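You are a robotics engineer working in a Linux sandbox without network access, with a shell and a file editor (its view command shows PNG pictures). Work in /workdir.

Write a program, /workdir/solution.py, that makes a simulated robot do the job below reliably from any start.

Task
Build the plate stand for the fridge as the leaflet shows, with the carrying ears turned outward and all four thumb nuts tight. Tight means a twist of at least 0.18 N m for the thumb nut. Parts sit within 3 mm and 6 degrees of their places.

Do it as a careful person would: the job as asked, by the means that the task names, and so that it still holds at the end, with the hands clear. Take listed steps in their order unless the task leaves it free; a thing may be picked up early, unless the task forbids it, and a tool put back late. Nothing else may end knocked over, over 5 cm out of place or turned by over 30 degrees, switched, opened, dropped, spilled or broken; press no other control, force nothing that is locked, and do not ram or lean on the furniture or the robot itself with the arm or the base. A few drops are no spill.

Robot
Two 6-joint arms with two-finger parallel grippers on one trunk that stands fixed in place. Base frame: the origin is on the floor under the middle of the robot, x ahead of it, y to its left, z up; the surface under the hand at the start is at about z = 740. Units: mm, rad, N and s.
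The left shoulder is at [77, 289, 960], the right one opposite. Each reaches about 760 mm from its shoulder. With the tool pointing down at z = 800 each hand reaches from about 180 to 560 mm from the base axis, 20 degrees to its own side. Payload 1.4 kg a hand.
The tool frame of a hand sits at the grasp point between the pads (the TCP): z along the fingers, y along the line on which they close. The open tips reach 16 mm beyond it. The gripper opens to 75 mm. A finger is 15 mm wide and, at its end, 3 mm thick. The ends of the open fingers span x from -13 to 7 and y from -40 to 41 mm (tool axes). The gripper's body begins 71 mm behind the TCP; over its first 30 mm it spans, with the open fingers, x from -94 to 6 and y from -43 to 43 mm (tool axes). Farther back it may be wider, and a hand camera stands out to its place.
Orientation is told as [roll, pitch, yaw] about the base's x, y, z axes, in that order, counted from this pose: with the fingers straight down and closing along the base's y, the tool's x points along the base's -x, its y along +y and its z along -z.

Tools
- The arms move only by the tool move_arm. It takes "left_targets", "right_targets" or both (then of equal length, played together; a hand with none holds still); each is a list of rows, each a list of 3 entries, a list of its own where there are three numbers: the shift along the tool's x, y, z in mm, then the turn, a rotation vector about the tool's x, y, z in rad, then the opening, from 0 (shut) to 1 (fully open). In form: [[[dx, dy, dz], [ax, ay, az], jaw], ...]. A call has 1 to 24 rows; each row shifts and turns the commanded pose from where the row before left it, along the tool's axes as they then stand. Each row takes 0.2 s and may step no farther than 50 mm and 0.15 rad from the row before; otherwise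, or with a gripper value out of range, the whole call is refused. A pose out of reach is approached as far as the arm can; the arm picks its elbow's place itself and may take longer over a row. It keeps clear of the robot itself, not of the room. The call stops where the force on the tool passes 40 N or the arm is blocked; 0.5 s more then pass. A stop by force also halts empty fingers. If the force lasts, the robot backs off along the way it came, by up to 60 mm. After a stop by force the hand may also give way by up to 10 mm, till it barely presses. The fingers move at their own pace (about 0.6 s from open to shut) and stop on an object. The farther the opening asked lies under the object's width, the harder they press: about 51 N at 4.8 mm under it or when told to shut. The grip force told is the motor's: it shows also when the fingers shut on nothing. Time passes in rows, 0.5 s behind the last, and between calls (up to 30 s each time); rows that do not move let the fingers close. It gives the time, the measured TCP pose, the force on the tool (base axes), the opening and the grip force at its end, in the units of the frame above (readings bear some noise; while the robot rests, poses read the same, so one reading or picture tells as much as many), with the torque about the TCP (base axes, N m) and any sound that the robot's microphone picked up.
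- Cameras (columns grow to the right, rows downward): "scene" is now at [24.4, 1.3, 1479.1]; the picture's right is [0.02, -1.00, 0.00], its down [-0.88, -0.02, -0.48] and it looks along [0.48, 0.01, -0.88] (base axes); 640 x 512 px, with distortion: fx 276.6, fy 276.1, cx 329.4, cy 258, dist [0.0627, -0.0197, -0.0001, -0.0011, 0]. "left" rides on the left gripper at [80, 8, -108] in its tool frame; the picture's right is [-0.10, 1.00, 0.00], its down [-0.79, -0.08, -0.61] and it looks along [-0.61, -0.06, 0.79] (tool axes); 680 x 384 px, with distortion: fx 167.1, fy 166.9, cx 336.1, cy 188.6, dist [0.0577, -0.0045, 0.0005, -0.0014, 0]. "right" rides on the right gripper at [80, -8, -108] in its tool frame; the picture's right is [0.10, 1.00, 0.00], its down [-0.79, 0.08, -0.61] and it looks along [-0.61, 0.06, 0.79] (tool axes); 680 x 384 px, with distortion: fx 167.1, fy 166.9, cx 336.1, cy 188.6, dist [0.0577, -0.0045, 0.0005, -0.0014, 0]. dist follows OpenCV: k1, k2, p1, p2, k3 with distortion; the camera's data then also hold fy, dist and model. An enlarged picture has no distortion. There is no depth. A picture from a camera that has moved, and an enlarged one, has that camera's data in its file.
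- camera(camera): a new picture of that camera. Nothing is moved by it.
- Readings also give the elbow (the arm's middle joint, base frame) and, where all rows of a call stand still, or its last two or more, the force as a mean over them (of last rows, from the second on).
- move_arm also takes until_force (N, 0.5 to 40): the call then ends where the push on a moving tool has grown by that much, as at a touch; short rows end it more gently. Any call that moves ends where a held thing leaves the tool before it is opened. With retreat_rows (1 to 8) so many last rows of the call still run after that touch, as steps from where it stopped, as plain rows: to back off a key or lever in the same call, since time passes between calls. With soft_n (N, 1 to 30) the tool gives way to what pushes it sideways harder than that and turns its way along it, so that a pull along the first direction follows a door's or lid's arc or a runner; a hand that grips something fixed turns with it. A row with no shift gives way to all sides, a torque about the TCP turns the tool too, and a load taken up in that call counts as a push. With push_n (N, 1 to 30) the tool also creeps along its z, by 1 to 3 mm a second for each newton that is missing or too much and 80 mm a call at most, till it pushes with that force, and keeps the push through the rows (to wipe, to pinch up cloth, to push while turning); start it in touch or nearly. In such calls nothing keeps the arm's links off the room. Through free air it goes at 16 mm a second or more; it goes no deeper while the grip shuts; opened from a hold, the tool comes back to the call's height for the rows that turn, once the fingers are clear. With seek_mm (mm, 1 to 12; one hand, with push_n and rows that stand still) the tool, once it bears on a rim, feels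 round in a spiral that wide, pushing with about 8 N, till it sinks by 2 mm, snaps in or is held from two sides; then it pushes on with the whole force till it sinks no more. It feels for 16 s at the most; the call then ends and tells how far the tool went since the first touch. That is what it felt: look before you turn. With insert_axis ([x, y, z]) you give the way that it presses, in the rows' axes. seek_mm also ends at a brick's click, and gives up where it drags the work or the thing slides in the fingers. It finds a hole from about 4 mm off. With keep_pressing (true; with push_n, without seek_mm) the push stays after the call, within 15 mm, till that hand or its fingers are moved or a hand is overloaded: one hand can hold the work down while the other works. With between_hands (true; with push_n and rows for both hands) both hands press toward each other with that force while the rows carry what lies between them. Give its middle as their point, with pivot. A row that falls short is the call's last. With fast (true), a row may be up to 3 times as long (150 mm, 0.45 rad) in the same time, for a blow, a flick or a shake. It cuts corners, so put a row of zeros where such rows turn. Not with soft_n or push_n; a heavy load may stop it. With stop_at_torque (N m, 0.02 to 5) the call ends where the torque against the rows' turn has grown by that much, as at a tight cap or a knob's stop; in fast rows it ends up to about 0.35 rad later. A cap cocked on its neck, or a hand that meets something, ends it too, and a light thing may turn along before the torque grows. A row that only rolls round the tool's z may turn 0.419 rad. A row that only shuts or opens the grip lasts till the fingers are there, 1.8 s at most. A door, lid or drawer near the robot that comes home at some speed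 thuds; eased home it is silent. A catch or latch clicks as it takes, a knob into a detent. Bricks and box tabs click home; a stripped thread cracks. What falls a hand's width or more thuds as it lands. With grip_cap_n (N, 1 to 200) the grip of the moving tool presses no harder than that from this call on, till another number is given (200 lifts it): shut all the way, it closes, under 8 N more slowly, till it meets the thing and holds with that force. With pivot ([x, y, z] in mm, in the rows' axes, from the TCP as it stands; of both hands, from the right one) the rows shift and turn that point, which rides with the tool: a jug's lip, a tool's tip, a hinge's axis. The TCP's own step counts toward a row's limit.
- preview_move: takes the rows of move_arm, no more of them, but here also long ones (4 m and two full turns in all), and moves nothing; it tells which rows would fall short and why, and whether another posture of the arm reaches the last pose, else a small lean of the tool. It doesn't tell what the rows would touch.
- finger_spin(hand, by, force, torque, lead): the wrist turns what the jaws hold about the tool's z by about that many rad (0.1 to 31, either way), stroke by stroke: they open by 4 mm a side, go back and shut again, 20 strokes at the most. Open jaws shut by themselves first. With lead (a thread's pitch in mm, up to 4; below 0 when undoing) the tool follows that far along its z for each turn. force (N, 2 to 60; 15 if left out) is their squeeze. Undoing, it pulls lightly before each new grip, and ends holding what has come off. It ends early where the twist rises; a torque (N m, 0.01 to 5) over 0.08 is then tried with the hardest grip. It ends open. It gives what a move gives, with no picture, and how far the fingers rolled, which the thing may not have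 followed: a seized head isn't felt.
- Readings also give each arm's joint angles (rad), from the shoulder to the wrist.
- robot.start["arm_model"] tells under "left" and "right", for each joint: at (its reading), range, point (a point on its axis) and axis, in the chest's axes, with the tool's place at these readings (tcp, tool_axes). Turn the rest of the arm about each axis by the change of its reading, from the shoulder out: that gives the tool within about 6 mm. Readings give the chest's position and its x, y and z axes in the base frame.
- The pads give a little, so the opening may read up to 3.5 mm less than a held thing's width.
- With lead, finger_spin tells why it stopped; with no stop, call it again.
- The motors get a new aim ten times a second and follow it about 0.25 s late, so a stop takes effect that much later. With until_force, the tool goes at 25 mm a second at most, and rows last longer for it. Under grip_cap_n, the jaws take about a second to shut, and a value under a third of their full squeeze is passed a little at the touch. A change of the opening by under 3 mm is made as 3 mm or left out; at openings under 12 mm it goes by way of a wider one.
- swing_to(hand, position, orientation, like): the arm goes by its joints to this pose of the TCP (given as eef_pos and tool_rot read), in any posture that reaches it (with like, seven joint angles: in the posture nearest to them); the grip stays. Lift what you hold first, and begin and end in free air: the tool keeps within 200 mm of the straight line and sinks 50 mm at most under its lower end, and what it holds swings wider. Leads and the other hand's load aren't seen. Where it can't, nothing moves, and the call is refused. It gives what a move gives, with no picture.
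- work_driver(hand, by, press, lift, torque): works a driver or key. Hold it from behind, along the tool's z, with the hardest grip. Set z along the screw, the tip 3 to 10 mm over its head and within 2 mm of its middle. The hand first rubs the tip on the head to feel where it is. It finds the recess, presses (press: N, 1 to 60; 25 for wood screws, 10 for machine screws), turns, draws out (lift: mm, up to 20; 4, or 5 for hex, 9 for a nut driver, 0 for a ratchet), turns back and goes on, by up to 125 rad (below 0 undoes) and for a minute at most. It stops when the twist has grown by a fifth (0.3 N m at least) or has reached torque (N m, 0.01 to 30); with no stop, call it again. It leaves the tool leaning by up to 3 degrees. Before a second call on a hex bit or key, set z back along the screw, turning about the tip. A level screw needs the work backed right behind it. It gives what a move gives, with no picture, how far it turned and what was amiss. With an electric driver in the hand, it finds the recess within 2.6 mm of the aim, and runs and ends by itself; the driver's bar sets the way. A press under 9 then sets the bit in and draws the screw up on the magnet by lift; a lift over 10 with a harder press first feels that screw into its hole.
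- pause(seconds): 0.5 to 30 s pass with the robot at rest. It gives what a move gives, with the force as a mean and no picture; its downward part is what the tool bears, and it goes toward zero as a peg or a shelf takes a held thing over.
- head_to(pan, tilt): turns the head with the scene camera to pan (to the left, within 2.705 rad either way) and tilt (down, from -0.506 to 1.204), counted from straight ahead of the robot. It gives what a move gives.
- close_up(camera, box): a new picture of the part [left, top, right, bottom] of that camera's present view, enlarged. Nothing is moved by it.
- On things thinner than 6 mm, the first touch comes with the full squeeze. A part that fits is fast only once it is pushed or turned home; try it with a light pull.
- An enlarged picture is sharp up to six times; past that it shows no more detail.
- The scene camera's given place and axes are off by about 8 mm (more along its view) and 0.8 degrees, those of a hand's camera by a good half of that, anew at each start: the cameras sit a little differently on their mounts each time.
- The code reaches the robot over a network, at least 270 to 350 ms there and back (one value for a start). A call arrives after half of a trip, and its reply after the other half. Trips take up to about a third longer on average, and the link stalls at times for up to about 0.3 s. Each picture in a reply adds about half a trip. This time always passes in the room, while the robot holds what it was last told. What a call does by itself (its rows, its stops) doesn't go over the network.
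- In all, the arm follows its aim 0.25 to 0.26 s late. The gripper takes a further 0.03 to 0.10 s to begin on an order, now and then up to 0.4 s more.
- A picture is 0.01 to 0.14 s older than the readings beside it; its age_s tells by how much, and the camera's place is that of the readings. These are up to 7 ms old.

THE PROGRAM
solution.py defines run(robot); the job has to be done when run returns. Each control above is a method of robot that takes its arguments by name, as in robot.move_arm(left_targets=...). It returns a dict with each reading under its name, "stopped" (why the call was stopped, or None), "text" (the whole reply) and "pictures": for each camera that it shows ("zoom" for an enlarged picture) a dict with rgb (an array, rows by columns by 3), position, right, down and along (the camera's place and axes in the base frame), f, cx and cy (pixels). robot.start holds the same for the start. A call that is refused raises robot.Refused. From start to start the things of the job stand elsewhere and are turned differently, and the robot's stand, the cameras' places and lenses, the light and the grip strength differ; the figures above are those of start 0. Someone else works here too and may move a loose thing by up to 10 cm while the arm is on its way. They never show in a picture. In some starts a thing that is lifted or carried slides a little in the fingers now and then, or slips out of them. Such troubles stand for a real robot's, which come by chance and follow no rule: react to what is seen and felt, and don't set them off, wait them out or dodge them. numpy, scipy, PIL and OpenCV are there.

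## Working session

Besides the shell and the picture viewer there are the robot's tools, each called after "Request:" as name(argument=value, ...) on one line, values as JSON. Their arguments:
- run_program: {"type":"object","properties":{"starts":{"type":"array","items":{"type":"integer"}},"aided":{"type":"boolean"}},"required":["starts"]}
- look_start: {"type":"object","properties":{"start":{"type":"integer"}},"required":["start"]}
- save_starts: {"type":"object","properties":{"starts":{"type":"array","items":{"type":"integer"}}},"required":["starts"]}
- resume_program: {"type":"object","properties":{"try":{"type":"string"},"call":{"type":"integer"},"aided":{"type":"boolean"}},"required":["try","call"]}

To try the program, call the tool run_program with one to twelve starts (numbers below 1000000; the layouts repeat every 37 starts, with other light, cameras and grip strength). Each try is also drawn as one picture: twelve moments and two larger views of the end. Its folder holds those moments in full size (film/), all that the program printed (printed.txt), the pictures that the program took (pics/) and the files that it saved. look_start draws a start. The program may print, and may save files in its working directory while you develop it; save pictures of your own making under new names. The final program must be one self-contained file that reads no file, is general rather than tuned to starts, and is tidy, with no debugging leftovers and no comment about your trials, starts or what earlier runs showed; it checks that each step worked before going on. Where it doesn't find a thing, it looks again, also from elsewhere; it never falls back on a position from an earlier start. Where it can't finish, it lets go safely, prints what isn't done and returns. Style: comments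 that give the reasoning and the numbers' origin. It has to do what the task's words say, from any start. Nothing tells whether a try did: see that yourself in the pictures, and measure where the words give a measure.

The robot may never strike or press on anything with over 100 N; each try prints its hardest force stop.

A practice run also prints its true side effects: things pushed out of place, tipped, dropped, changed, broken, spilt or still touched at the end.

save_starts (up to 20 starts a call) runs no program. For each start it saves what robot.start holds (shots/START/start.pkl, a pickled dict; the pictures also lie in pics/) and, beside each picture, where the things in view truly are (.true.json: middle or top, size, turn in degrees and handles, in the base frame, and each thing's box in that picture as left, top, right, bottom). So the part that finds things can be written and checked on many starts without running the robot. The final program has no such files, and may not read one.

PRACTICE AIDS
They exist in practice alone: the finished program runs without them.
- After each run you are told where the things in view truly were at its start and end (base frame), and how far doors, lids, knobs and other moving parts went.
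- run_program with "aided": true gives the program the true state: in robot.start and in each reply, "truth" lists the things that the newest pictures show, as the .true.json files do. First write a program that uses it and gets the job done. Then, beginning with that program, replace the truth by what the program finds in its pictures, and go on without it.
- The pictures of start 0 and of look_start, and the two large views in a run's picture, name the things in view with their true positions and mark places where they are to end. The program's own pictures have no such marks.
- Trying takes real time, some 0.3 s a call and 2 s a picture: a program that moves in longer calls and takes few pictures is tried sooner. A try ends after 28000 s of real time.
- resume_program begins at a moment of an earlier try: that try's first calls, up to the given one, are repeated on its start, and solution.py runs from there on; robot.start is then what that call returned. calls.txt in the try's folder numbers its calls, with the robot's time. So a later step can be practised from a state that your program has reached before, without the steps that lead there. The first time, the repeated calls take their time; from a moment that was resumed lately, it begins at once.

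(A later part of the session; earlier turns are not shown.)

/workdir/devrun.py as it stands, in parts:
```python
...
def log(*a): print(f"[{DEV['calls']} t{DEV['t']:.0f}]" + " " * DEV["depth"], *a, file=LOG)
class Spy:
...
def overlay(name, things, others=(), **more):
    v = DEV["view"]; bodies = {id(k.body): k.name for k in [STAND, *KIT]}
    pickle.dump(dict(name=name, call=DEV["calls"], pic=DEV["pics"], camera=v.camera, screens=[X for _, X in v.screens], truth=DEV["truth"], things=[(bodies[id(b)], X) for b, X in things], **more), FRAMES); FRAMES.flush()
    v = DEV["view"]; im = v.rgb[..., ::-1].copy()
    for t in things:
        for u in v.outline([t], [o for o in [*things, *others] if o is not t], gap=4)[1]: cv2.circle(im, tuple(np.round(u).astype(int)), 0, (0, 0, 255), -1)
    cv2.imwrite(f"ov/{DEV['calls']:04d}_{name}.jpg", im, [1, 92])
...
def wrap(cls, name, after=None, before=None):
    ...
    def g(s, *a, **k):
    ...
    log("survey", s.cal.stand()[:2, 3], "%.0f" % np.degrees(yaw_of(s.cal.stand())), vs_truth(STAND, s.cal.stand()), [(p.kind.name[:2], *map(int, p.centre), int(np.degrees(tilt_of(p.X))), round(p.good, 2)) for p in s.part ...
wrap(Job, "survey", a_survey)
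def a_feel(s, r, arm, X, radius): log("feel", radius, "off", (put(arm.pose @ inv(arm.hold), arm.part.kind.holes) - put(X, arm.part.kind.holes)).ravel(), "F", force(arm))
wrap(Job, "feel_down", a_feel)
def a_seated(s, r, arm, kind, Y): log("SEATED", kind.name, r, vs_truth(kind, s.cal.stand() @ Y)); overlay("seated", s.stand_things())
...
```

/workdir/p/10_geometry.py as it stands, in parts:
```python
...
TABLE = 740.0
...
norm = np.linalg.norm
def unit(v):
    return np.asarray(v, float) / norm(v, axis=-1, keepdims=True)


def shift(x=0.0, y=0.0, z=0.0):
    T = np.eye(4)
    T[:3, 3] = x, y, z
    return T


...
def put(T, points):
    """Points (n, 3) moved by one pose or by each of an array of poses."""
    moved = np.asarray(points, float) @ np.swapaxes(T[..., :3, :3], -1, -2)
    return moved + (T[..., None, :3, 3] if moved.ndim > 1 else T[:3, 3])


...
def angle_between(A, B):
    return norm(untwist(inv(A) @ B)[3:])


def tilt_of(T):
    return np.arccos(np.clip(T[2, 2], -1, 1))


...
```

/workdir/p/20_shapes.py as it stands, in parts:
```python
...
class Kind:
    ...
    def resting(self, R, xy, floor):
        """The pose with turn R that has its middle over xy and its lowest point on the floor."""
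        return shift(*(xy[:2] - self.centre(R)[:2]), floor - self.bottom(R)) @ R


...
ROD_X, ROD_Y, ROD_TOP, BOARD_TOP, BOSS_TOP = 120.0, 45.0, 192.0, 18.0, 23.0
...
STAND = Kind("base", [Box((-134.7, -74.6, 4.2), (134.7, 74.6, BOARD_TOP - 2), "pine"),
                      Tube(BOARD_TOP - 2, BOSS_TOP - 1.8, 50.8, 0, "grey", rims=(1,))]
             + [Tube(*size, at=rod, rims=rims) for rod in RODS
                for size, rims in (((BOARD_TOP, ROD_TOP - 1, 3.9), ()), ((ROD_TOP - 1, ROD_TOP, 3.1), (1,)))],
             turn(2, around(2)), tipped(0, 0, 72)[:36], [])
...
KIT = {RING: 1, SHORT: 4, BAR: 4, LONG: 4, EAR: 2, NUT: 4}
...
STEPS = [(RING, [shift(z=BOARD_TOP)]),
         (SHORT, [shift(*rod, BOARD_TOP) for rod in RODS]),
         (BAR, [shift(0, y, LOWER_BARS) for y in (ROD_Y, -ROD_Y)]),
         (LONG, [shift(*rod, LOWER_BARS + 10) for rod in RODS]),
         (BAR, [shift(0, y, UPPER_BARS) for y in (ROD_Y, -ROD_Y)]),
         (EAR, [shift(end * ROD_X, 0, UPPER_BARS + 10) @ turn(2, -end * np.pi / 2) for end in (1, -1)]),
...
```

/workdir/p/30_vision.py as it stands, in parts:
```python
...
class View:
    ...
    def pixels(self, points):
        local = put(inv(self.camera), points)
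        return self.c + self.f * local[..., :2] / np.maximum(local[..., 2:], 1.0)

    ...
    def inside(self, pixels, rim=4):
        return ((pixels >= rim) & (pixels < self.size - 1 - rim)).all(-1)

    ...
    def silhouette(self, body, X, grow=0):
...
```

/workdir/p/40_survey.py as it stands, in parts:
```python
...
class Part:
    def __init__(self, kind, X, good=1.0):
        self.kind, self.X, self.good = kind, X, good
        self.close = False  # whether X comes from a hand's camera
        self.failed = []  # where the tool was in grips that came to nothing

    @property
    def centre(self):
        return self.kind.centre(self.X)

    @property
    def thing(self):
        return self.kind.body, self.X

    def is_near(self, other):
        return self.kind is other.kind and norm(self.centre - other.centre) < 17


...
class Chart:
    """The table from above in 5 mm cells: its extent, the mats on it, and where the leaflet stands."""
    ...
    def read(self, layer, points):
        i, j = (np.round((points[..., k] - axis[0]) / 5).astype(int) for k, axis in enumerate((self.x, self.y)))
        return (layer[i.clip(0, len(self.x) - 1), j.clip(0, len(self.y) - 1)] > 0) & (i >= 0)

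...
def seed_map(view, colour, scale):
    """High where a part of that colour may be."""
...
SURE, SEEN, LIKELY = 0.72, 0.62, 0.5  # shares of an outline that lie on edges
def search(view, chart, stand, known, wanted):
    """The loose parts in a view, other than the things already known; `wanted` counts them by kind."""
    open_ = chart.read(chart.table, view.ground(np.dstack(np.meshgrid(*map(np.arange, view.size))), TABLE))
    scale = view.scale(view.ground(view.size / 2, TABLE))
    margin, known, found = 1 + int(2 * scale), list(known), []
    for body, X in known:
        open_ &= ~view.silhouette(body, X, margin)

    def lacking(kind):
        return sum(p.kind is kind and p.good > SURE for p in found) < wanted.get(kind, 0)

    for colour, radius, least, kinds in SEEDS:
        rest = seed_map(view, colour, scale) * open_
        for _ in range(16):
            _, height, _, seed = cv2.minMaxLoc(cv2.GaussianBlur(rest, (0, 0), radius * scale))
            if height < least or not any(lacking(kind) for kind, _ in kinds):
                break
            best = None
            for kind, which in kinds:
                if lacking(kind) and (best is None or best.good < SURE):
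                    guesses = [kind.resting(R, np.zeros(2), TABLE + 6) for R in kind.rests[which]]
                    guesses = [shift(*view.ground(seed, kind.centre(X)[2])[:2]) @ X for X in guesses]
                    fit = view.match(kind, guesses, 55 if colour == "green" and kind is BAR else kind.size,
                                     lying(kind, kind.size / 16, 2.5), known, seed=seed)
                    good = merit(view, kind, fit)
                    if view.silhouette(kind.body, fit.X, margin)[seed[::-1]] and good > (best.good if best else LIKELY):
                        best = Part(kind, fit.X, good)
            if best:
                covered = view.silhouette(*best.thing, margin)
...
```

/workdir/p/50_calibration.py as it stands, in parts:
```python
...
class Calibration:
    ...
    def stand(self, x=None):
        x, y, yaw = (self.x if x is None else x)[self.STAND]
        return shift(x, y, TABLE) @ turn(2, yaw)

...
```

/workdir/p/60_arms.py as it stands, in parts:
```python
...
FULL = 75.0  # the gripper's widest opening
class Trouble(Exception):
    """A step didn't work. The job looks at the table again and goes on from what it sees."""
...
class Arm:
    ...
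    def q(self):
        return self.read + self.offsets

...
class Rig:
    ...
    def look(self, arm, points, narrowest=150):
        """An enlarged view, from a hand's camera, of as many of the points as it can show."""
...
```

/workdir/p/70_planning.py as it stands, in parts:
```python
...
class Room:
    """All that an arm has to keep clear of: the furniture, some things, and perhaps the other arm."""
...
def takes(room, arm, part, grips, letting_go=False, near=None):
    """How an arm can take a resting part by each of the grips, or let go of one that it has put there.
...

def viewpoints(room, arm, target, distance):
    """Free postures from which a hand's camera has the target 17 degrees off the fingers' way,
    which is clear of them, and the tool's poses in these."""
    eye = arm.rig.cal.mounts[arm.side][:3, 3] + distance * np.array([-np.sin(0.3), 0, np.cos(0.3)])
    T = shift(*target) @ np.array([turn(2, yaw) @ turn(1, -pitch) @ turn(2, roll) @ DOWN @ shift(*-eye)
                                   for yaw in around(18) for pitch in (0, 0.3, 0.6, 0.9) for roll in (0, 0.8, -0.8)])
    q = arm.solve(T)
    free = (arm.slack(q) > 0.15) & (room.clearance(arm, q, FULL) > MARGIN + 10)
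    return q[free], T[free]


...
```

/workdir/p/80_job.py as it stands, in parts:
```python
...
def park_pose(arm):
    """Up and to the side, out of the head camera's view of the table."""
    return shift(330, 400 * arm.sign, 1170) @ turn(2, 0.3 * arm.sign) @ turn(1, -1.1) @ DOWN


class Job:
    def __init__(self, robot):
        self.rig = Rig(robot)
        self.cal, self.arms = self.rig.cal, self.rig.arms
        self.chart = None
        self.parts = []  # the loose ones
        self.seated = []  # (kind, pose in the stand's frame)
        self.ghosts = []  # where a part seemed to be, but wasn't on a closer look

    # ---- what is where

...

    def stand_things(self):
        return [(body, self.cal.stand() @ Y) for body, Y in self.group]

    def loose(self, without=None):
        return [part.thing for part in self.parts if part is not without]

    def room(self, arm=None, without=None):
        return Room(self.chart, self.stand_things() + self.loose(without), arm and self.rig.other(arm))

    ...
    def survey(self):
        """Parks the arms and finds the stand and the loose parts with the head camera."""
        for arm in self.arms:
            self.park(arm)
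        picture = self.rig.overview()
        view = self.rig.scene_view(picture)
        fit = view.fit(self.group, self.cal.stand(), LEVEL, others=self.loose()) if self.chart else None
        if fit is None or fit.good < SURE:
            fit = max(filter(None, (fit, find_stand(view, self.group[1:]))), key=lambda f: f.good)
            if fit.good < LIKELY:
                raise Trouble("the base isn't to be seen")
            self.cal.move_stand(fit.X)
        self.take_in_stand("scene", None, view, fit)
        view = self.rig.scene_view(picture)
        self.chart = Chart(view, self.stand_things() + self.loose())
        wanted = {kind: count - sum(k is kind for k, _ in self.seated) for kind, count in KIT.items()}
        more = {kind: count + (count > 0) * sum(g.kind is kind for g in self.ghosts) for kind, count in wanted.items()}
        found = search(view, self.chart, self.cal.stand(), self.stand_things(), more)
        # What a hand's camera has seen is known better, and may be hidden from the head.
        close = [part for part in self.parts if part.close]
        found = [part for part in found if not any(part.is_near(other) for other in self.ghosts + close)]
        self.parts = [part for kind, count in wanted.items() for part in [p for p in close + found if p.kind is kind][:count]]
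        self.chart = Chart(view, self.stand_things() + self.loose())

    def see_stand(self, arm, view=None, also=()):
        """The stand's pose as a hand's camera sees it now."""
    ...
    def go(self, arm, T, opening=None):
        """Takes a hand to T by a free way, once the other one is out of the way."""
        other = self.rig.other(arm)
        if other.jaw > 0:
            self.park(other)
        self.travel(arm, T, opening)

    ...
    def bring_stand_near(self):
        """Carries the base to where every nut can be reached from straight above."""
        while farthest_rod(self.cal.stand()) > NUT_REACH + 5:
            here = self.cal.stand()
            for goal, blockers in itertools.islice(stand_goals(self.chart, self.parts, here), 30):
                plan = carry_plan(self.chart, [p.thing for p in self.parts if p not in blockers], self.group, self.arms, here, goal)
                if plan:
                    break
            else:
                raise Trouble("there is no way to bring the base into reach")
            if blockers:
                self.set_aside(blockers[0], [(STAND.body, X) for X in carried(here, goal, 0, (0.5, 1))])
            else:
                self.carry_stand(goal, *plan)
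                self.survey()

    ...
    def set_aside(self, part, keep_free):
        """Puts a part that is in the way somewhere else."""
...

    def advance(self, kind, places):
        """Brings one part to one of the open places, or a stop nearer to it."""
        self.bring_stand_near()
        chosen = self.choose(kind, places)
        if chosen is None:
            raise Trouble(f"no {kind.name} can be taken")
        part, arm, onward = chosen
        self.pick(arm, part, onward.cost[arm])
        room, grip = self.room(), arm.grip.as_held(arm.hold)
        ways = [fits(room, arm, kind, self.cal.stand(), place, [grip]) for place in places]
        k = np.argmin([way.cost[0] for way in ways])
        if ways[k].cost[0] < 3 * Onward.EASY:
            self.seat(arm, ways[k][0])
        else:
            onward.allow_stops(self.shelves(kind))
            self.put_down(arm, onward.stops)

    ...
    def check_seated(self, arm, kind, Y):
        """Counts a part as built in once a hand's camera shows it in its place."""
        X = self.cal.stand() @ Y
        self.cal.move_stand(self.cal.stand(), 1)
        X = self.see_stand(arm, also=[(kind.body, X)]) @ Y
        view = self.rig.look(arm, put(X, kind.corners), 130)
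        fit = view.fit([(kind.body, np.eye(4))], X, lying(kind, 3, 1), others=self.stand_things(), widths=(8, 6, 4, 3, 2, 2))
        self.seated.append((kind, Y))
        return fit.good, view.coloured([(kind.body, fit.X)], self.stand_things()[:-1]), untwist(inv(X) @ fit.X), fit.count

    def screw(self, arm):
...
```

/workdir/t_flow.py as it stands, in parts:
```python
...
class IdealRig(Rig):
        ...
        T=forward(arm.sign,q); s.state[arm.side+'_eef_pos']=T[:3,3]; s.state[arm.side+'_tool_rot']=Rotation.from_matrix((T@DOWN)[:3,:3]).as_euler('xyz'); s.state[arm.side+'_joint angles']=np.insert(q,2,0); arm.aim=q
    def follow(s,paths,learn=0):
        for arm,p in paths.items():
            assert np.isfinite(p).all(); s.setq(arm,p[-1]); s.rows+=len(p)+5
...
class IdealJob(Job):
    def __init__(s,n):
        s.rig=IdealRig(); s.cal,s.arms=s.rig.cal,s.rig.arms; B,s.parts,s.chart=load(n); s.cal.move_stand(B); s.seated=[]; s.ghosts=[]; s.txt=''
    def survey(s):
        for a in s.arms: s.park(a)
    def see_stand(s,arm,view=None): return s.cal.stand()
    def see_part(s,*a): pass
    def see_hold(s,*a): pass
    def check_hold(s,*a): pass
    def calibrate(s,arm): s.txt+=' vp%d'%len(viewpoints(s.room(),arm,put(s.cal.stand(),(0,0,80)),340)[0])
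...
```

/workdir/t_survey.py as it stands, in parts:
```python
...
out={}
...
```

```bash
cd /workdir; python - <<'E'
s=open('p/40_survey.py').read()
s=s.replace('''    for body, X in known:
        open_ &= ~view.silhouette(body, X, margin)

''','''    # A part that has slipped may lie on the board, so of the stand only boss and rods are left out.
    for body, X in known:
        open_ &= ~view.silhouette(body[1:] if body is STAND.body else body, X, margin)
    board = view.silhouette(STAND.body[:1], stand, margin)

''')
s=s.replace('''        rest = seed_map(view, colour, scale) * open_
''','''        rest = seed_map(view, colour, scale) * (open_ & ~(board & (colour == "pine")))
''')
s=s.replace('''kind.resting(R, np.zeros(2), TABLE + 6) for R''','''kind.resting(R, np.zeros(2), TABLE + (BOARD_TOP if board[seed[::-1]] else 6)) for R''')
open('p/40_survey.py','w').write(s)

s=open('p/70_planning.py').read()
s=s.replace('''def viewpoints(room, arm, target, distance):''','''def can_take(room, arms, part):
    return any(np.isfinite(takes(room, arm, part, part.kind.grips).cost).any() for arm in arms)


def viewpoints(room, arm, target, distance):''')
open('p/70_planning.py','w').write(s)

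s=open('p/80_job.py').read()
s=s.replace('''        self.ghosts = []  # where a part seemed to be, but wasn't on a closer look
''','''        self.ghosts = []  # where a part seemed to be, but wasn't on a closer look
        self.searched = []  # the places at which a hand's camera has looked for missing parts
''')
s=s.replace('''        wanted = {kind: count - sum(k is kind for k, _ in self.seated) for kind, count in KIT.items()}
        more = {kind: count + (count > 0) * sum(g.kind is kind for g in self.ghosts) for kind, count in wanted.items()}
        found = search(view, self.chart, self.cal.stand(), self.stand_things(), more)
        # What a hand's camera has seen is known better, and may be hidden from the head.
        close = [part for part in self.parts if part.close]
        found = [part for part in found if not any(part.is_near(other) for other in self.ghosts + close)]
        self.parts = [part for kind, count in wanted.items() for part in [p for p in close + found if p.kind is kind][:count]]
        self.chart = Chart(view, self.stand_things() + self.loose())
''','''        more = {kind: count + (count > 0) * sum(g.kind is kind for g in self.ghosts) for kind, count in self.wanted.items()}
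        found = search(view, self.chart, self.cal.stand(), self.stand_things(), more)
        # What a hand's camera has seen is known better, and may be hidden from the head.
        close = [part for part in self.parts if part.close]
        self.keep(close + [part for part in found if not any(part.is_near(other) for other in self.ghosts + close)])
        self.chart = Chart(view, self.stand_things() + self.loose())

    def keep(self, parts):
        """Takes the first so many of each kind for the loose parts."""
        self.parts = [part for kind, count in self.wanted.items() for part in [p for p in parts if p.kind is kind][:count]]

    def look_closer(self, target):
        """Finds the parts round a point anew, with a hand's camera from as nearly above as it can get."""
        options = []
        for arm, distance in itertools.product(self.arms, (220, 300, 400)):
            for T in viewpoints(self.room(), arm, target, distance)[1]:
                sight = unit(put(T @ self.cal.mounts[arm.side], np.zeros(3)) - target)
                options.append((np.arccos(sight[2]) + distance / 400 + angle_between(T, park_pose(arm)) / 8, arm, T))
        if not options:
            return
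        _, arm, T = min(options, key=lambda option: option[0])
        self.go(arm, T, FULL)
        view = self.rig.look(arm, target + np.array([(x, y, 0) for x in (-110, 110) for y in (-110, 110)]), 200)
        afar = [p for p in self.parts if not view.inside(view.pixels(put(p.X, p.kind.corners))).mean() > 0.4]
        found = search(view, self.chart, self.cal.stand(), self.stand_things() + [p.thing for p in afar], self.wanted)
        found = [part for part in found if part.good > SEEN]
        for part in found:
            part.close = True
        rest = [p for p in self.parts if not any(p.is_near(part) for part in found)]
        self.keep(found + sorted(rest, key=lambda p: (p not in afar, -p.good)))

    def hunt(self):
        """Looks closer at the next piece of the table; the mats and what is behind things first. False if none is left."""
        targets = np.array([(x, y, TABLE) for x in (290, 460, 630) for y in np.arange(-480, 481, 160)])
        hiding = np.array([p.centre for p in self.parts] + [self.cal.stand()[:3, 3]])
        odds = np.exp(-norm(targets[:, None] - hiding - (60, 0, 0), axis=2) / 120).sum(1) + self.chart.read(self.chart.mats, targets)
        for target in targets[np.argsort(-odds)]:
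            if not any(norm(target - place) < 50 for place in self.searched):
                self.searched.append(target)
                self.look_closer(target)
                return True
        return False
''')
s=s.replace('''    def stand_things(self):''','''    @property
    def wanted(self):
        return {kind: count - sum(k is kind for k, _ in self.seated) for kind, count in KIT.items()}

    def stand_things(self):''')
s=s.replace('''        if chosen is None:
            raise Trouble(f"no {kind.name} can be taken")
''','''        if chosen is None:
            return self.make_available(kind)
''')
s=s.replace('''    def advance(self, kind, places):''','''    def in_the_way(self, part):
        """A loose part that can be taken, and has to go before this one can; or None."""
        def free(p, without):
            return can_take(Room(self.chart, self.stand_things() + [q.thing for q in self.parts if q not in without]), self.arms, p)

        near = sorted((p for p in self.parts if 0 < norm(p.centre - part.centre) < 280), key=lambda p: norm(p.centre - part.centre))
        if not free(part, [part, *near]):
            return None
        for p in near[::-1]:
            if free(part, [part, *(q for q in near if q is not p)]):
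                near.remove(p)
        return next((p for p in near if free(p, [p])), None)

    def make_available(self, kind):
        """When no part of a kind can be taken: looks closer at one, clears the way to one, or looks for more."""
        stuck = [part for part in self.parts if part.kind is kind]
        for part in stuck:
            if not part.close and not any(norm(part.centre - place) < 20 for place in self.searched):
                self.searched.append(part.centre)
                return self.look_closer(part.centre)
        for part in stuck:
            blocker = self.in_the_way(part)
            if blocker:
                return self.set_aside(blocker, [(part.kind.body, shift(x, y) @ part.X) for x in (-180, -90, 0) for y in (-60, 0, 60)])
        if not self.hunt():
            self.ghosts, self.searched = [], []
            raise Trouble(f"no {kind.name} can be found and taken")

    def advance(self, kind, places):''')
s=s.replace('''                raise Trouble("there is no way to bring the base into reach")
''','''                raise Trouble("there is no way to bring the base into reach")
            # Next to the finished stand, a part may be out of any hand's way.
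            built = [(STAND.body, goal)] + [(kind.body, goal @ Y) for kind, places in STEPS for Y in places]
            blockers += [p for p in self.parts if norm(p.centre - goal[:3, 3]) < 330 and p not in blockers
                         and not can_take(Room(self.chart, built), self.arms, p) and can_take(self.room(without=p), self.arms, p)]
''')
s=s.replace('''        self.seated.append((kind, Y))
''','''        self.seated.append((kind, Y))
        self.searched = []
''')
open('p/80_job.py','w').write(s)

s=open('t_flow.py').read()
s=s.replace("def follow(s,paths,learn=0)","def follow(s,paths,free=0)").replace("s.ghosts=[];","s.ghosts=[]; s.searched=[];")
s=s.replace("def see_stand(s,arm,view=None): return s.cal.stand()","""def see_stand(s,arm,view=None): return s.cal.stand()
    def check_seated(s,arm,kind,Y): s.seated.append((kind,Y))
    def look_closer(s,t): s.txt+=' look'
    def hunt(s): return False""")
open('t_flow.py','w').write(s)
s=open('devrun.py').read()
s=s.replace('wrap(Job, "survey", a_survey)','''wrap(Job, "survey", a_survey)
def a_closer(s, r, target): log("CLOSER", target, [(p.kind.name[:2], *map(int, p.centre), int(np.degrees(tilt_of(p.X))), round(p.good, 2)) for p in s.parts if p.close]); overlay("closer", s.stand_things() + s.loose())
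wrap(Job, "look_closer", a_closer)''')
open('devrun.py','w').write(s)
E
export OMP_NUM_THREADS=1; cat sv.sh; (timeout 560 python t_flow.py 2 7 8 9 13 > tmp/f1.txt 2>&1 &  timeout 560 python t_flow.py 18 19 0 5 > tmp/f2.txt 2>&1; wait); cat tmp/f1.txt tmp/f2.txt
```

```text
export OMP_NUM_THREADS=1; (python3 t_survey.py $(seq 0 9) > tmp/a.txt 2>&1 & python3 t_survey.py $(seq 10 19) > tmp/b.txt 2>&1; wait); cat tmp/a.txt tmp/b.txt | sed 's/np.float64//g'
2 t58 rows3450  vp42 vp29 riL0 shR25v12 shR59 shR50v36 look loR0>(340,-160,748) shR59 baL0x0 baL0x0 loR14 loR15 loR40 loL50 baL0x0 baL11lx0 eaL0 !!the left hand has no free way [(([330., 289., 761.]), 0)] thR0 thR0 thL0 thR45>(460,0,740) thL0
7 t66 rows3691  vp30 vp39 riR0 shR25v12 shR25v12 look loR14>(260,120,740) shR50v36 !!no short sleeve can be found and taken [] baL25x54 baL25x0>(500,-40,740) baR0x0 loR14 loR14 loR14 loR27 baL25x0 baL25lx0 eaL14 eaL27>(520,0,740) eaR28 thR0 thR30>(540,-240,740) thR0 thR0 thR44>(316,-93,915) thR0>(260,120,740) thL0
8 t58 rows3767  vp43 vp41 eaL14>(520,180,740) riR0 shR24v12 shR24v12 shR50v36 shR59 baL0x0 baL12x20 loR14 loR15 loR39 loL40 baL11x0 baL11x0 eaL0 eaL14 thR14>(480,0,740) thL0 thR0 thR0 thR29>(480,0,740) thL0
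9 t75 rows3187  vp41 vp42 eaR0 !!the right hand has no free way [(([ 244., -274.,  756.]), 0)] thL29>(260,280,748) shR25v12 shR25v12 shR59 shR50v36 baL11x20 baL25x54 loR14 loR14 loR27 loR27 baL11x0 baL25x0 eaL19>(520,280,740) eaL0 !!no ear can be found and taken [] thL0 thR0 thR0 thL58>(265,-41,915) thL0
13 t58 rows3439  vp42 vp33 eaL0>(260,300,740) riR14 shR25v12 shR25v12 shR50v36 shL59 baL0x0 baL11x20 loR14 loR14 loR39 loR40 baL24x0 look !!no bar can be found and taken [(([708., 446., 745.]), 0)] eaL0 eaL27 thR0 thR0 thR15>(480,0,740) thL0 thR45>(540,140,740) thL0
18 t83 rows3591  vp43 vp33 riR14 shR25v12 shL25v12 shR25v12 shR59v12 baL0x0 baL11x20 loR14 loR14 loL40 loR49 baL11x0 baL11x0 eaL14 eaL19 !!the left hand has no free way [] thR0 thL0 thR14>(480,0,740) thL0 thL29>(480,0,740) thR0
19 t67 rows3758  vp32 vp31 riL14 shR24v12 shL25v12 shR25v12 shR59 baL0x0 baL0x0 loR14 loR14 loR49 loL27 baL0x0 baL11x0 eaL14 !!the left hand has no free way [(([208., 304., 757.]), 3)] thL0 thL30>(340,-180,748) thR0 thR45>(300,-140,748) thL0 thR45>(373,86,915) thL14>(460,-20,740) thR0
0 t57 rows3556  vp41 vp42 riR0 shR25v12 shR25v12 shR59 shR75v48 baL11x19 baL11x19 loR14 loR15 loR27 loR28 baL11x0 baL42lx0 eaL14 eaL27>(500,-100,740) eaR0 thR0 thR0 thR0>(460,0,740) thL0 thR29>(460,0,740) thL0
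5 t70 rows3606  vp41 vp41 riR0 shR24v12 shR25v12 shR25v12 shR50v36 baL11x19 baL11x19 loR14 loR14 loR28 loR27 baL11x0 baL11lx0 eaL14 eaL39>(500,-100,740) eaR0 thR0 thR0 thR29>(480,60,740) thL0 thR29>(480,60,740) thL0
```

```bash
cd /workdir && ls && wc -l p/*.py && cat build.sh && cat p/80_job.py
```

```text
L.sh
__pycache__
build.sh
bundle.py
data.py
dev.py
devrun.py
kin.py
mont.py
p
pics
runs
shots
solution.py
src
start0
sv.sh
t_bar.py
t_base.py
t_base2.py
t_base3.py
t_bundle.py
t_cal.py
t_cal2.py
t_chart.py
t_col.py
t_col2.py
t_dims.py
t_err.py
t_fing.py
t_fing2.py
t_first.py
t_flow.py
t_fr.py
t_grip.py
t_hold0.py
t_load.py
t_maps.py
t_nutcol.py
t_plan.py
t_sleeve.py
t_stand.py
t_survey.py
tab.py
tmp
   136 p/10_geometry.py
   241 p/20_shapes.py
   265 p/30_vision.py
   229 p/40_survey.py
   117 p/50_calibration.py
   212 p/60_arms.py
   408 p/70_planning.py
   509 p/80_job.py
  2117 total
#!/bin/sh
cd /workdir; cat p/[1-9]*.py "$@" > ${OUT:-solution.py}
# --------------------------------------------------------------------------------------- job

HOVER = 5.0  # a part is lined up this far over the rod's end
STAND_POINTS = np.array([(1.12 * x, 1.65 * y, 0) for x, y in RODS] + [(x, y, ROD_TOP) for x, y in RODS])


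def park_pose(arm):
    """Up and to the side, out of the head camera's view of the table."""
    return shift(330, 400 * arm.sign, 1170) @ turn(2, 0.3 * arm.sign) @ turn(1, -1.1) @ DOWN


class Job:
    def __init__(self, robot):
        self.rig = Rig(robot)
        self.cal, self.arms = self.rig.cal, self.rig.arms
        self.chart = None
        self.parts = []  # the loose ones
        self.seated = []  # (kind, pose in the stand's frame)
        self.ghosts = []  # where a part seemed to be, but wasn't on a closer look
        self.searched = []  # the places at which a hand's camera has looked for missing parts

    # ---- what is where

    @property
    def group(self):
        return [(STAND.body, np.eye(4))] + [(kind.body, Y) for kind, Y in self.seated]

    @property
    def wanted(self):
        return {kind: count - sum(k is kind for k, _ in self.seated) for kind, count in KIT.items()}

    def stand_things(self):
        return [(body, self.cal.stand() @ Y) for body, Y in self.group]

    def loose(self, without=None):
        return [part.thing for part in self.parts if part is not without]

    def room(self, arm=None, without=None):
        return Room(self.chart, self.stand_things() + self.loose(without), arm and self.rig.other(arm))

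    def in_hand(self, arm):
        return [(arm.part.kind.body, arm.pose @ inv(arm.hold))] if arm.part else []

    def take_in_stand(self, name, q, view, fit):
        if not self.cal.saw_stand(name, q, view.camera, fit):
            self.cal.move_stand(fit.X)
            self.cal.saw_stand(name, q, view.camera, fit)

    def survey(self):
        """Parks the arms and finds the stand and the loose parts with the head camera."""
        for arm in self.arms:
            self.park(arm)
        picture = self.rig.overview()
        view = self.rig.scene_view(picture)
        fit = view.fit(self.group, self.cal.stand(), LEVEL, others=self.loose()) if self.chart else None
        if fit is None or fit.good < SURE:
            fit = max(filter(None, (fit, find_stand(view, self.group[1:]))), key=lambda f: f.good)
            if fit.good < LIKELY:
                raise Trouble("the base isn't to be seen")
            self.cal.move_stand(fit.X)
        self.take_in_stand("scene", None, view, fit)
        view = self.rig.scene_view(picture)
        self.chart = Chart(view, self.stand_things() + self.loose())
        more = {kind: count + (count > 0) * sum(g.kind is kind for g in self.ghosts) for kind, count in self.wanted.items()}
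        found = search(view, self.chart, self.cal.stand(), self.stand_things(), more)
        # What a hand's camera has seen is known better, and may be hidden from the head.
        close = [part for part in self.parts if part.close]
        self.keep(close + [part for part in found if not any(part.is_near(other) for other in self.ghosts + close)])
        self.chart = Chart(view, self.stand_things() + self.loose())

    def keep(self, parts):
        """Takes the first so many of each kind for the loose parts."""
        self.parts = [part for kind, count in self.wanted.items() for part in [p for p in parts if p.kind is kind][:count]]

    def look_closer(self, target):
        """Finds the parts round a point anew, with a hand's camera from as nearly above as it can get."""
        options = []
        for arm, distance in itertools.product(self.arms, (220, 300, 400)):
            for T in viewpoints(self.room(), arm, target, distance)[1]:
                sight = unit(put(T @ self.cal.mounts[arm.side], np.zeros(3)) - target)
                options.append((np.arccos(sight[2]) + distance / 400 + angle_between(T, park_pose(arm)) / 8, arm, T))
        if not options:
            return
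        _, arm, T = min(options, key=lambda option: option[0])
        self.go(arm, T, FULL)
        view = self.rig.look(arm, target + np.array([(x, y, 0) for x in (-110, 110) for y in (-110, 110)]), 200)
        afar = [p for p in self.parts if not view.inside(view.pixels(put(p.X, p.kind.corners))).mean() > 0.4]
        found = search(view, self.chart, self.cal.stand(), self.stand_things() + [p.thing for p in afar], self.wanted)
        found = [part for part in found if part.good > SEEN]
        for part in found:
            part.close = True
        rest = [p for p in self.parts if not any(p.is_near(part) for part in found)]
        self.keep(found + sorted(rest, key=lambda p: (p not in afar, -p.good)))

    def hunt(self):
        """Looks closer at the next piece of the table; the mats and what is behind things first. False if none is left."""
        targets = np.array([(x, y, TABLE) for x in (290, 460, 630) for y in np.arange(-480, 481, 160)])
        hiding = np.array([p.centre for p in self.parts] + [self.cal.stand()[:3, 3]])
        odds = np.exp(-norm(targets[:, None] - hiding - (60, 0, 0), axis=2) / 120).sum(1) + self.chart.read(self.chart.mats, targets)
        for target in targets[np.argsort(-odds)]:
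            if not any(norm(target - place) < 50 for place in self.searched):
                self.searched.append(target)
                self.look_closer(target)
                return True
        return False

    def see_stand(self, arm, view=None, also=()):
        """The stand's pose as a hand's camera sees it now."""
        view = view or self.rig.look(arm, put(self.cal.stand(), STAND_POINTS))
        others = [*also, *self.in_hand(arm), *hand_at(self.rig.other(arm).pose, self.rig.other(arm).opening)]
        fit = find_stand_again(view, self.group[1:], self.cal.stand(), others)
        if fit.good < LIKELY:
            raise Trouble("the base isn't where it was")
        # The parts in it have play, so the last word goes to its board and rods.
        others += [(body, fit.X @ Y) for body, Y in self.group[1:]]
        fit = view.fit(self.group[:1], fit.X, (3, 3, 3, 0.01, 0.01, 0.01), others=others, widths=(3, 2, 2))
        self.take_in_stand(arm.side, arm.read, view, fit)
        moved = self.cal.camera(arm.side, arm.read) @ inv(view.camera)
        fit = view.fit(self.group[:1], fit.X, (1, 1, 1, 0.002, 0.002, 0.002), inv(moved) @ self.cal.stand(), others=others, widths=(2, 2))
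        view.move(moved)
        return moved @ fit.X

    def see_part(self, arm, part):
        """Finds a loose part, and those next to it, anew in a hand's camera."""
        reach = part.centre + 30 * np.vstack([np.eye(3), -np.eye(3)])
        view = self.rig.look(arm, np.vstack([put(part.X, part.kind.corners), reach]), 120)
        near = [p for p in self.parts if p is not part and norm(p.centre - part.centre) < 70]
        for p in [*near, part]:
            others = self.stand_things() + self.loose(p)
            X, good = find_again(view, p, others, thorough=p is part)
            if good > (LIKELY if p is part else SURE):
                p.X, p.close = X, p is part
            elif p is part:
                self.parts.remove(part)
                self.ghosts.append(part)
                raise Trouble(f"the {part.kind.name} isn't where it was")

    def see_hold(self, arm):
        """Measures how a part sits in the fingers."""
        self.check_hold(arm)
        kind, tool = arm.part.kind, arm.pose
        view = self.rig.look(arm, put(tool @ inv(arm.hold), kind.corners), 130)
        fit = find_held(view, kind, tool, arm.hold)
        arm.hold = inv(fit.X) @ tool
        return fit

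    def holds(self, arm):
        # The pads give, so a held thing may read up to 3.5 mm thin.
        return -4.5 < arm.opening - arm.grip.width < 3

    def check_hold(self, arm):
        if not self.holds(arm):
            name, arm.part = arm.part.kind.name, None
            raise Trouble(f"the {name} isn't in the hand as it should be")

    # ---- moves

    def go(self, arm, T, opening=None):
        """Takes a hand to T by a free way, once the other one is out of the way."""
        other = self.rig.other(arm)
        if other.jaw > 0:
            self.park(other)
        self.travel(arm, T, opening)

    def travel(self, arm, T, opening=None):
        self.rig.get_in_step(arm)
        if opening is not None:
            arm.jaw = min(opening, FULL)
        goal = arm.solve(T)
        postures = None if np.isnan(goal).any() else self.room(arm).route(arm, goal)
        if postures is None:
            raise Trouble(f"the {arm.side} hand has no free way")
        self.rig.follow({arm: arm.sweep(postures)}, free=True)

    def park(self, arm):
        if norm((arm.pose - park_pose(arm))[:3, 3]) > 40:
            self.travel(arm, park_pose(arm))

    def straight(self, arm, T, step=15.0, free=False):
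        self.rig.follow({arm: arm.line(T, step)}, free)

    def approach(self, arm, T):
        """Goes straight to T in two moves; the first shows how the joints lag on this way."""
        near = T.copy()
        near[:3, 3] += 0.45 * (arm.pose - T)[:3, 3]
        self.straight(arm, near, free=True)
        self.straight(arm, T, 10)

    def begin(self):
        for arm in self.arms:
            self.rig.get_in_step(arm)
            # The hands start over the rods. Tipping them outward as they rise keeps them in reach.
            T = turn(1, -0.4) @ arm.pose
            T[:3, 3] = arm.pose[:3, 3] + (30, 0, 50)
            self.rig.follow({arm: arm.sweep([arm.solve(T), arm.solve(park_pose(arm))])}, free=True)
        self.rig.call("head_to", pan=0.0, tilt=1.03)

    def calibrate(self, arm):
        """Shows a hand's camera the stand from four postures that differ as much as they can."""
        q, T = viewpoints(self.room(), arm, put(self.cal.stand(), (0, 0, 80)), 340)
        lens, chosen, pictures = self.rig.lenses[arm.side], [], []
        novelty = -norm(q - np.median(q, axis=0), axis=1)
        while len(chosen) < 4:
            chosen.append(novelty.argmax())
            novelty = norm((q[:, None] - q[chosen]) * [2, 2, 2, 1, 1, 0.5], axis=2).min(1)
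        for k in sorted(chosen, key=lambda k: T[k, 2, 2]):
            self.go(arm, T[k], FULL)
            pictures.append(self.rig.snap(arm, lens["f"] * np.array([-1, -1, 1, 0.13]) + [lens["cx"], lens["cy"]] * 2))
            self.see_stand(arm, self.rig.hand_view(arm, pictures[-1]))
        self.cal.saw_fingertips(arm.side, pictures, arm.opening)

    # ---- the base

    def bring_stand_near(self):
        """Carries the base to where every nut can be reached from straight above."""
        while farthest_rod(self.cal.stand()) > NUT_REACH + 5:
            here = self.cal.stand()
            for goal, blockers in itertools.islice(stand_goals(self.chart, self.parts, here), 30):
                plan = carry_plan(self.chart, [p.thing for p in self.parts if p not in blockers], self.group, self.arms, here, goal)
                if plan:
                    break
            else:
                raise Trouble("there is no way to bring the base into reach")
            # Next to the finished stand, a part may be out of any hand's way.
            built = [(STAND.body, goal)] + [(kind.body, goal @ Y) for kind, places in STEPS for Y in places]
            blockers += [p for p in self.parts if norm(p.centre - goal[:3, 3]) < 330 and p not in blockers
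                         and not can_take(Room(self.chart, built), self.arms, p) and can_take(self.room(without=p), self.arms, p)]
            if blockers:
                self.set_aside(blockers[0], [(STAND.body, X) for X in carried(here, goal, 0, (0.5, 1))])
            else:
                self.carry_stand(goal, *plan)
                self.survey()

    def carry_stand(self, goal, lift, holds):
        for arm, (hold, before, _) in holds.items():
            self.go(arm, self.cal.stand() @ before, 22)
            stand = self.see_stand(arm)
            self.approach(arm, stand @ hold)
            self.rig.set_jaws({arm: 0})
            if not 5 < arm.opening < 11:
                raise Trouble("a hand has missed its rod")
        here = self.cal.stand()
        rows = max(norm((goal - here)[:3, 3]), 130 * angle_between(here, goal)) / 9
        up = eased(lift / 8)
        way = np.array([*(shift(z=s * lift) @ here for s in up), *carried(here, goal, lift, eased(rows)),
                        *(shift(z=(1 - s) * lift) @ goal for s in up)])
        self.cal.move_stand(goal, 15)
        self.rig.follow({arm: arm.solve(way @ hold) for arm, (hold, _, _) in holds.items()})
        self.rig.set_jaws({arm: 22 for arm in holds})
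        for arm, (_, _, after) in holds.items():
            self.straight(arm, goal @ after)
            self.travel(arm, park_pose(arm))

    # ---- parts

    def choose(self, kind, places):
        """The loose part of a kind that is easiest to bring to one of the places, the arm for it, and the way on."""
        options = []
        for part in self.parts:
            if part.kind is kind:
                room = self.room(without=part)
                options.append((part, room, {arm: takes(room, arm, part, kind.grips).cost for arm in self.arms}))
        options = [o for o in options if np.isfinite(list(o[2].values())).any()]
        options.sort(key=lambda o: np.min(list(o[2].values())) + 3 * (1 - o[0].good))
        best = np.inf, None
        for part, room, take in options:
            onward = Onward(room, self.arms, kind, self.cal.stand(), places)
            if min((take[arm] + onward.cost[arm]).min() for arm in self.arms) > Onward.EASY:
                onward.allow_stops(self.shelves(kind))
            for arm in self.arms:
                if (take[arm] + onward.cost[arm]).min() < best[0]:
                    best = (take[arm] + onward.cost[arm]).min(), (part, arm, onward)
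            if best[0] < Onward.EASY + Onward.STOP:
                break
        return best[1]

    def shelves(self, kind):
        """Places on the stand where a part can be put down for the other hand: for nuts, the upper bars."""
        bars = [Y for k, Y in self.seated if k is BAR and Y[2, 3] > LOWER_BARS + 10]
        return [Part(kind, self.cal.stand() @ Y @ shift(z=11)) for Y in bars if kind is NUT]

    def pick(self, arm, part, onward):
        """Takes a part by the grip that costs least, with `onward` counted in for each."""
        grips, was = part.kind.grips, None
        for _ in range(3):
            take = takes(self.room(without=part), arm, part, grips, near=was)
            g = (take.cost + onward).argmin()
            if np.isinf(take.cost[g] + onward[g]):
                raise Trouble(f"the {part.kind.name} can't be taken as it lies")
            plan, opening = take[g], grips[g].width + 14
            if was is not None and apart(plan["before"], arm.pose) < 30:
                break
            self.go(arm, plan["before"], opening)
            self.see_part(arm, part)
            was = plan["tool"]
        else:
            raise Trouble(f"the {part.kind.name} looks different from each side")
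        arm.jaw = opening
        part.failed.append(plan["tool"])
        part.close = False
        self.approach(arm, plan["tool"])
        self.rig.set_jaws({arm: 0})
        self.parts.remove(part)
        hold = untwist(inv(grips[g].pose) @ inv(plan["part"]) @ arm.pose) * [1, 0, 1, 0, 1, 0]
        arm.part, arm.grip, arm.hold = part, grips[g], grips[g].held @ twist(hold)
        self.check_hold(arm)
        self.straight(arm, shift(z=LIFT) @ plan["tool"], 10)
        self.see_hold(arm)

    def let_go(self, arm, before):
        part, opening = arm.part, arm.grip.width + 9
        self.rig.set_jaws({arm: opening})
        arm.part = None
        self.straight(arm, before, 12)
        return part

    def put_down(self, arm, stops):
        """Sets the held part on the stop that costs least, of some (spot, cost from there)."""
        room, grip, best = self.room(), arm.grip.as_held(arm.hold), (np.inf, None)
        for spot, rest in stops:
            down = takes(room, arm, spot, [grip], letting_go=True)
            if down.cost[0] + rest < best[0]:
                best = down.cost[0] + rest, down[0]
        plan = best[1]
        if plan is None:
            raise Trouble(f"there is no place to put the {arm.part.kind.name} down")
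        self.go(arm, shift(z=LIFT) @ plan["tool"])
        self.see_hold(arm)
        T = plan["part"] @ arm.hold
        self.straight(arm, shift(z=6) @ T, 10, free=True)
        # A millimetre too deep, so that it surely stands; the arm gives.
        self.straight(arm, shift(z=-1) @ T, 4)
        part = self.let_go(arm, plan["before"] @ inv(plan["tool"]) @ T)
        self.parts.append(Part(part.kind, plan["part"]))

    def set_aside(self, part, keep_free):
        """Puts a part that is in the way somewhere else."""
        room = self.room(without=part)
        places = spots(Room(self.chart, self.stand_things() + self.loose() + keep_free), part.kind, 10)
        options = []
        for arm in self.arms:
            onward = np.min([takes(room, arm, place, part.kind.grips, True).cost for place in places], axis=0)
            options.append(((takes(room, arm, part, part.kind.grips).cost + onward).min(), arm, onward))
        _, arm, onward = min(options, key=lambda o: o[0])
        self.pick(arm, part, onward)
        self.put_down(arm, [(place, 0.0) for place in places])

    def in_the_way(self, part):
        """A loose part that can be taken, and has to go before this one can; or None."""
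        def free(p, without):
            return can_take(Room(self.chart, self.stand_things() + [q.thing for q in self.parts if q not in without]), self.arms, p)

        near = sorted((p for p in self.parts if 0 < norm(p.centre - part.centre) < 280), key=lambda p: norm(p.centre - part.centre))
        if not free(part, [part, *near]):
            return None
        for p in near[::-1]:
            if free(part, [part, *(q for q in near if q is not p)]):
                near.remove(p)
        return next((p for p in near if free(p, [p])), None)

    def make_available(self, kind):
        """When no part of a kind can be taken: looks closer at one, clears the way to one, or looks for more."""
        stuck = [part for part in self.parts if part.kind is kind]
        for part in stuck:
            if not part.close and not any(norm(part.centre - place) < 20 for place in self.searched):
                self.searched.append(part.centre)
                return self.look_closer(part.centre)
        for part in stuck:
            blocker = self.in_the_way(part)
            if blocker:
                return self.set_aside(blocker, [(part.kind.body, shift(x, y) @ part.X) for x in (-180, -90, 0) for y in (-60, 0, 60)])
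        if not self.hunt():
            self.ghosts, self.searched = [], []
            raise Trouble(f"no {kind.name} can be found and taken")

    def advance(self, kind, places):
        """Brings one part to one of the open places, or a stop nearer to it."""
        self.bring_stand_near()
        chosen = self.choose(kind, places)
        if chosen is None:
            return self.make_available(kind)
        part, arm, onward = chosen
        self.pick(arm, part, onward.cost[arm])
        room, grip = self.room(), arm.grip.as_held(arm.hold)
        ways = [fits(room, arm, kind, self.cal.stand(), place, [grip]) for place in places]
        k = np.argmin([way.cost[0] for way in ways])
        if ways[k].cost[0] < 3 * Onward.EASY:
            self.seat(arm, ways[k][0])
        else:
            onward.allow_stops(self.shelves(kind))
            self.put_down(arm, onward.stops)

    def feel_down(self, arm, X, radius):
        """Lowers the held part to X and circles there, so that its holes find the rods if it bears on them."""
        swing = radius / ROD_X * (len(arm.part.kind.holes) > 1)
        poses = [shift(z=z) @ X for z in (7, 4, 2)]
        for k, size in enumerate(np.interp(range(15), (0, 4, 11, 14), (0.3, 1, 1, 0))):
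            aside = radius * size * np.array([np.cos(k), np.sin(k)])
            poses.append(shift(*aside) @ X @ turn(2, 0.7 * swing * size * np.sin(1.5 * k)))
        path = arm.solve(np.array(poses) @ arm.hold)
        if np.isnan(path).any():
            raise Trouble(f"the {arm.side} hand's way is out of reach")
        self.rig.follow({arm: path})

    def seat(self, arm, plan):
        """Lines the held part up over its rods, lowers it and lets go."""
        kind, planned = arm.part.kind, self.cal.stand()
        Y = inv(planned) @ plan["part"]
        top = BOSS_TOP if kind is RING else ROD_TOP
        entry = top - Y[2, 3]
        self.go(arm, shift(z=plan["clear"]) @ plan["part"] @ arm.hold)
        self.see_hold(arm)
        stand = self.see_stand(arm)
        if norm(put(stand, STAND_POINTS) - put(planned, STAND_POINTS), axis=1).max() > 12:
            raise Trouble("the base has been moved")

        def over(height):
            return stand @ shift(z=height) @ Y @ arm.hold

        for radius in (1.2, 2.0, 3.0, 2.0, 3.0):
            self.straight(arm, over(entry + HOVER), 12, free=True)
            stand = self.see_stand(arm)
            # The arm gives about 1 mm for each newton, so 6 mm too deep is a light touch.
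            self.feel_down(arm, stand @ shift(z=entry - 6) @ Y, radius)
            if kind is NUT:
                break
            self.straight(arm, over(max(entry - 12, -2)), 4)
            self.cal.move_stand(self.cal.stand(), 1)
            self.see_hold(arm)
            stand = self.see_stand(arm)
            if put(inv(stand) @ arm.pose @ inv(arm.hold), kind.holes)[:, 2].max() < top - (2.5 if kind is RING else 6):
                break
            self.straight(arm, over(entry + HOVER + 8), 8)
            self.see_hold(arm)
        else:
            self.straight(arm, over(plan["clear"]))
            raise Trouble(f"the {kind.name} doesn't go on")
        if kind is NUT:
            self.screw(arm)
            before = shift(z=40) @ arm.pose
        else:
            self.straight(arm, over(plan["drop"]), 10)
            before = plan["before"] @ inv(plan["tool"]) @ over(plan["drop"])
        self.let_go(arm, before)
        self.check_seated(arm, kind, Y)

    def check_seated(self, arm, kind, Y):
        """Counts a part as built in once a hand's camera shows it in its place."""
        X = self.cal.stand() @ Y
        self.cal.move_stand(self.cal.stand(), 1)
        X = self.see_stand(arm, also=[(kind.body, X)]) @ Y
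        view = self.rig.look(arm, put(X, kind.corners), 130)
        fit = view.fit([(kind.body, np.eye(4))], X, lying(kind, 3, 1), others=self.stand_things(), widths=(8, 6, 4, 3, 2, 2))
        self.seated.append((kind, Y))
        self.searched = []
        return fit.good, view.coloured([(kind.body, fit.X)], self.stand_things()[:-1]), untwist(inv(X) @ fit.X), fit.count

    def screw(self, arm):
        for _ in range(5):
            reply = self.rig.call("finger_spin", hand=arm.side, by=31.0, force=15.0, torque=0.3, lead=1.25)
            arm.aim, arm.in_step, arm.jaw = arm.read, False, arm.opening
            if "twist" in reply["text"]:
                break

    def build(self):
        self.begin()
        self.survey()
        for arm in self.arms:
            self.calibrate(arm)
        self.assemble()

    def open_places(self, kind, places):
        """Those of a step's places that are still empty."""
        return [place for place in places
                if not any(k is kind and norm(kind.centre(Y) - kind.centre(place)) < 5 for k, Y in self.seated)]

    def recover(self):
        """After a step has gone wrong: empties the hands and looks at the table anew."""
        for arm in self.arms:
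            if arm.part and not self.holds(arm):
                arm.part = None
            if arm.part:
                self.put_down(arm, [(spot, 0.0) for spot in spots(self.room(), arm.part.kind, 20)])
            elif arm.jaw == 0:
                self.rig.set_jaws({arm: arm.opening + 10})
        self.survey()

    def persist(self, step, *arguments):
        """Does a step, anew after each trouble."""
        for attempt in range(6):
            try:
                if attempt:
                    self.recover()
                return step(*arguments)
            except Trouble as trouble:
                last = trouble
        raise last

    def assemble(self):
        for kind, places in STEPS:
            if self.open_places(kind, places) and kind in (RING, BAR, NUT):
                self.persist(self.survey)
            while self.open_places(kind, places):
                self.persist(self.advance, kind, self.open_places(kind, places))
        self.survey()


def run(robot):
    Job(robot).build()
```

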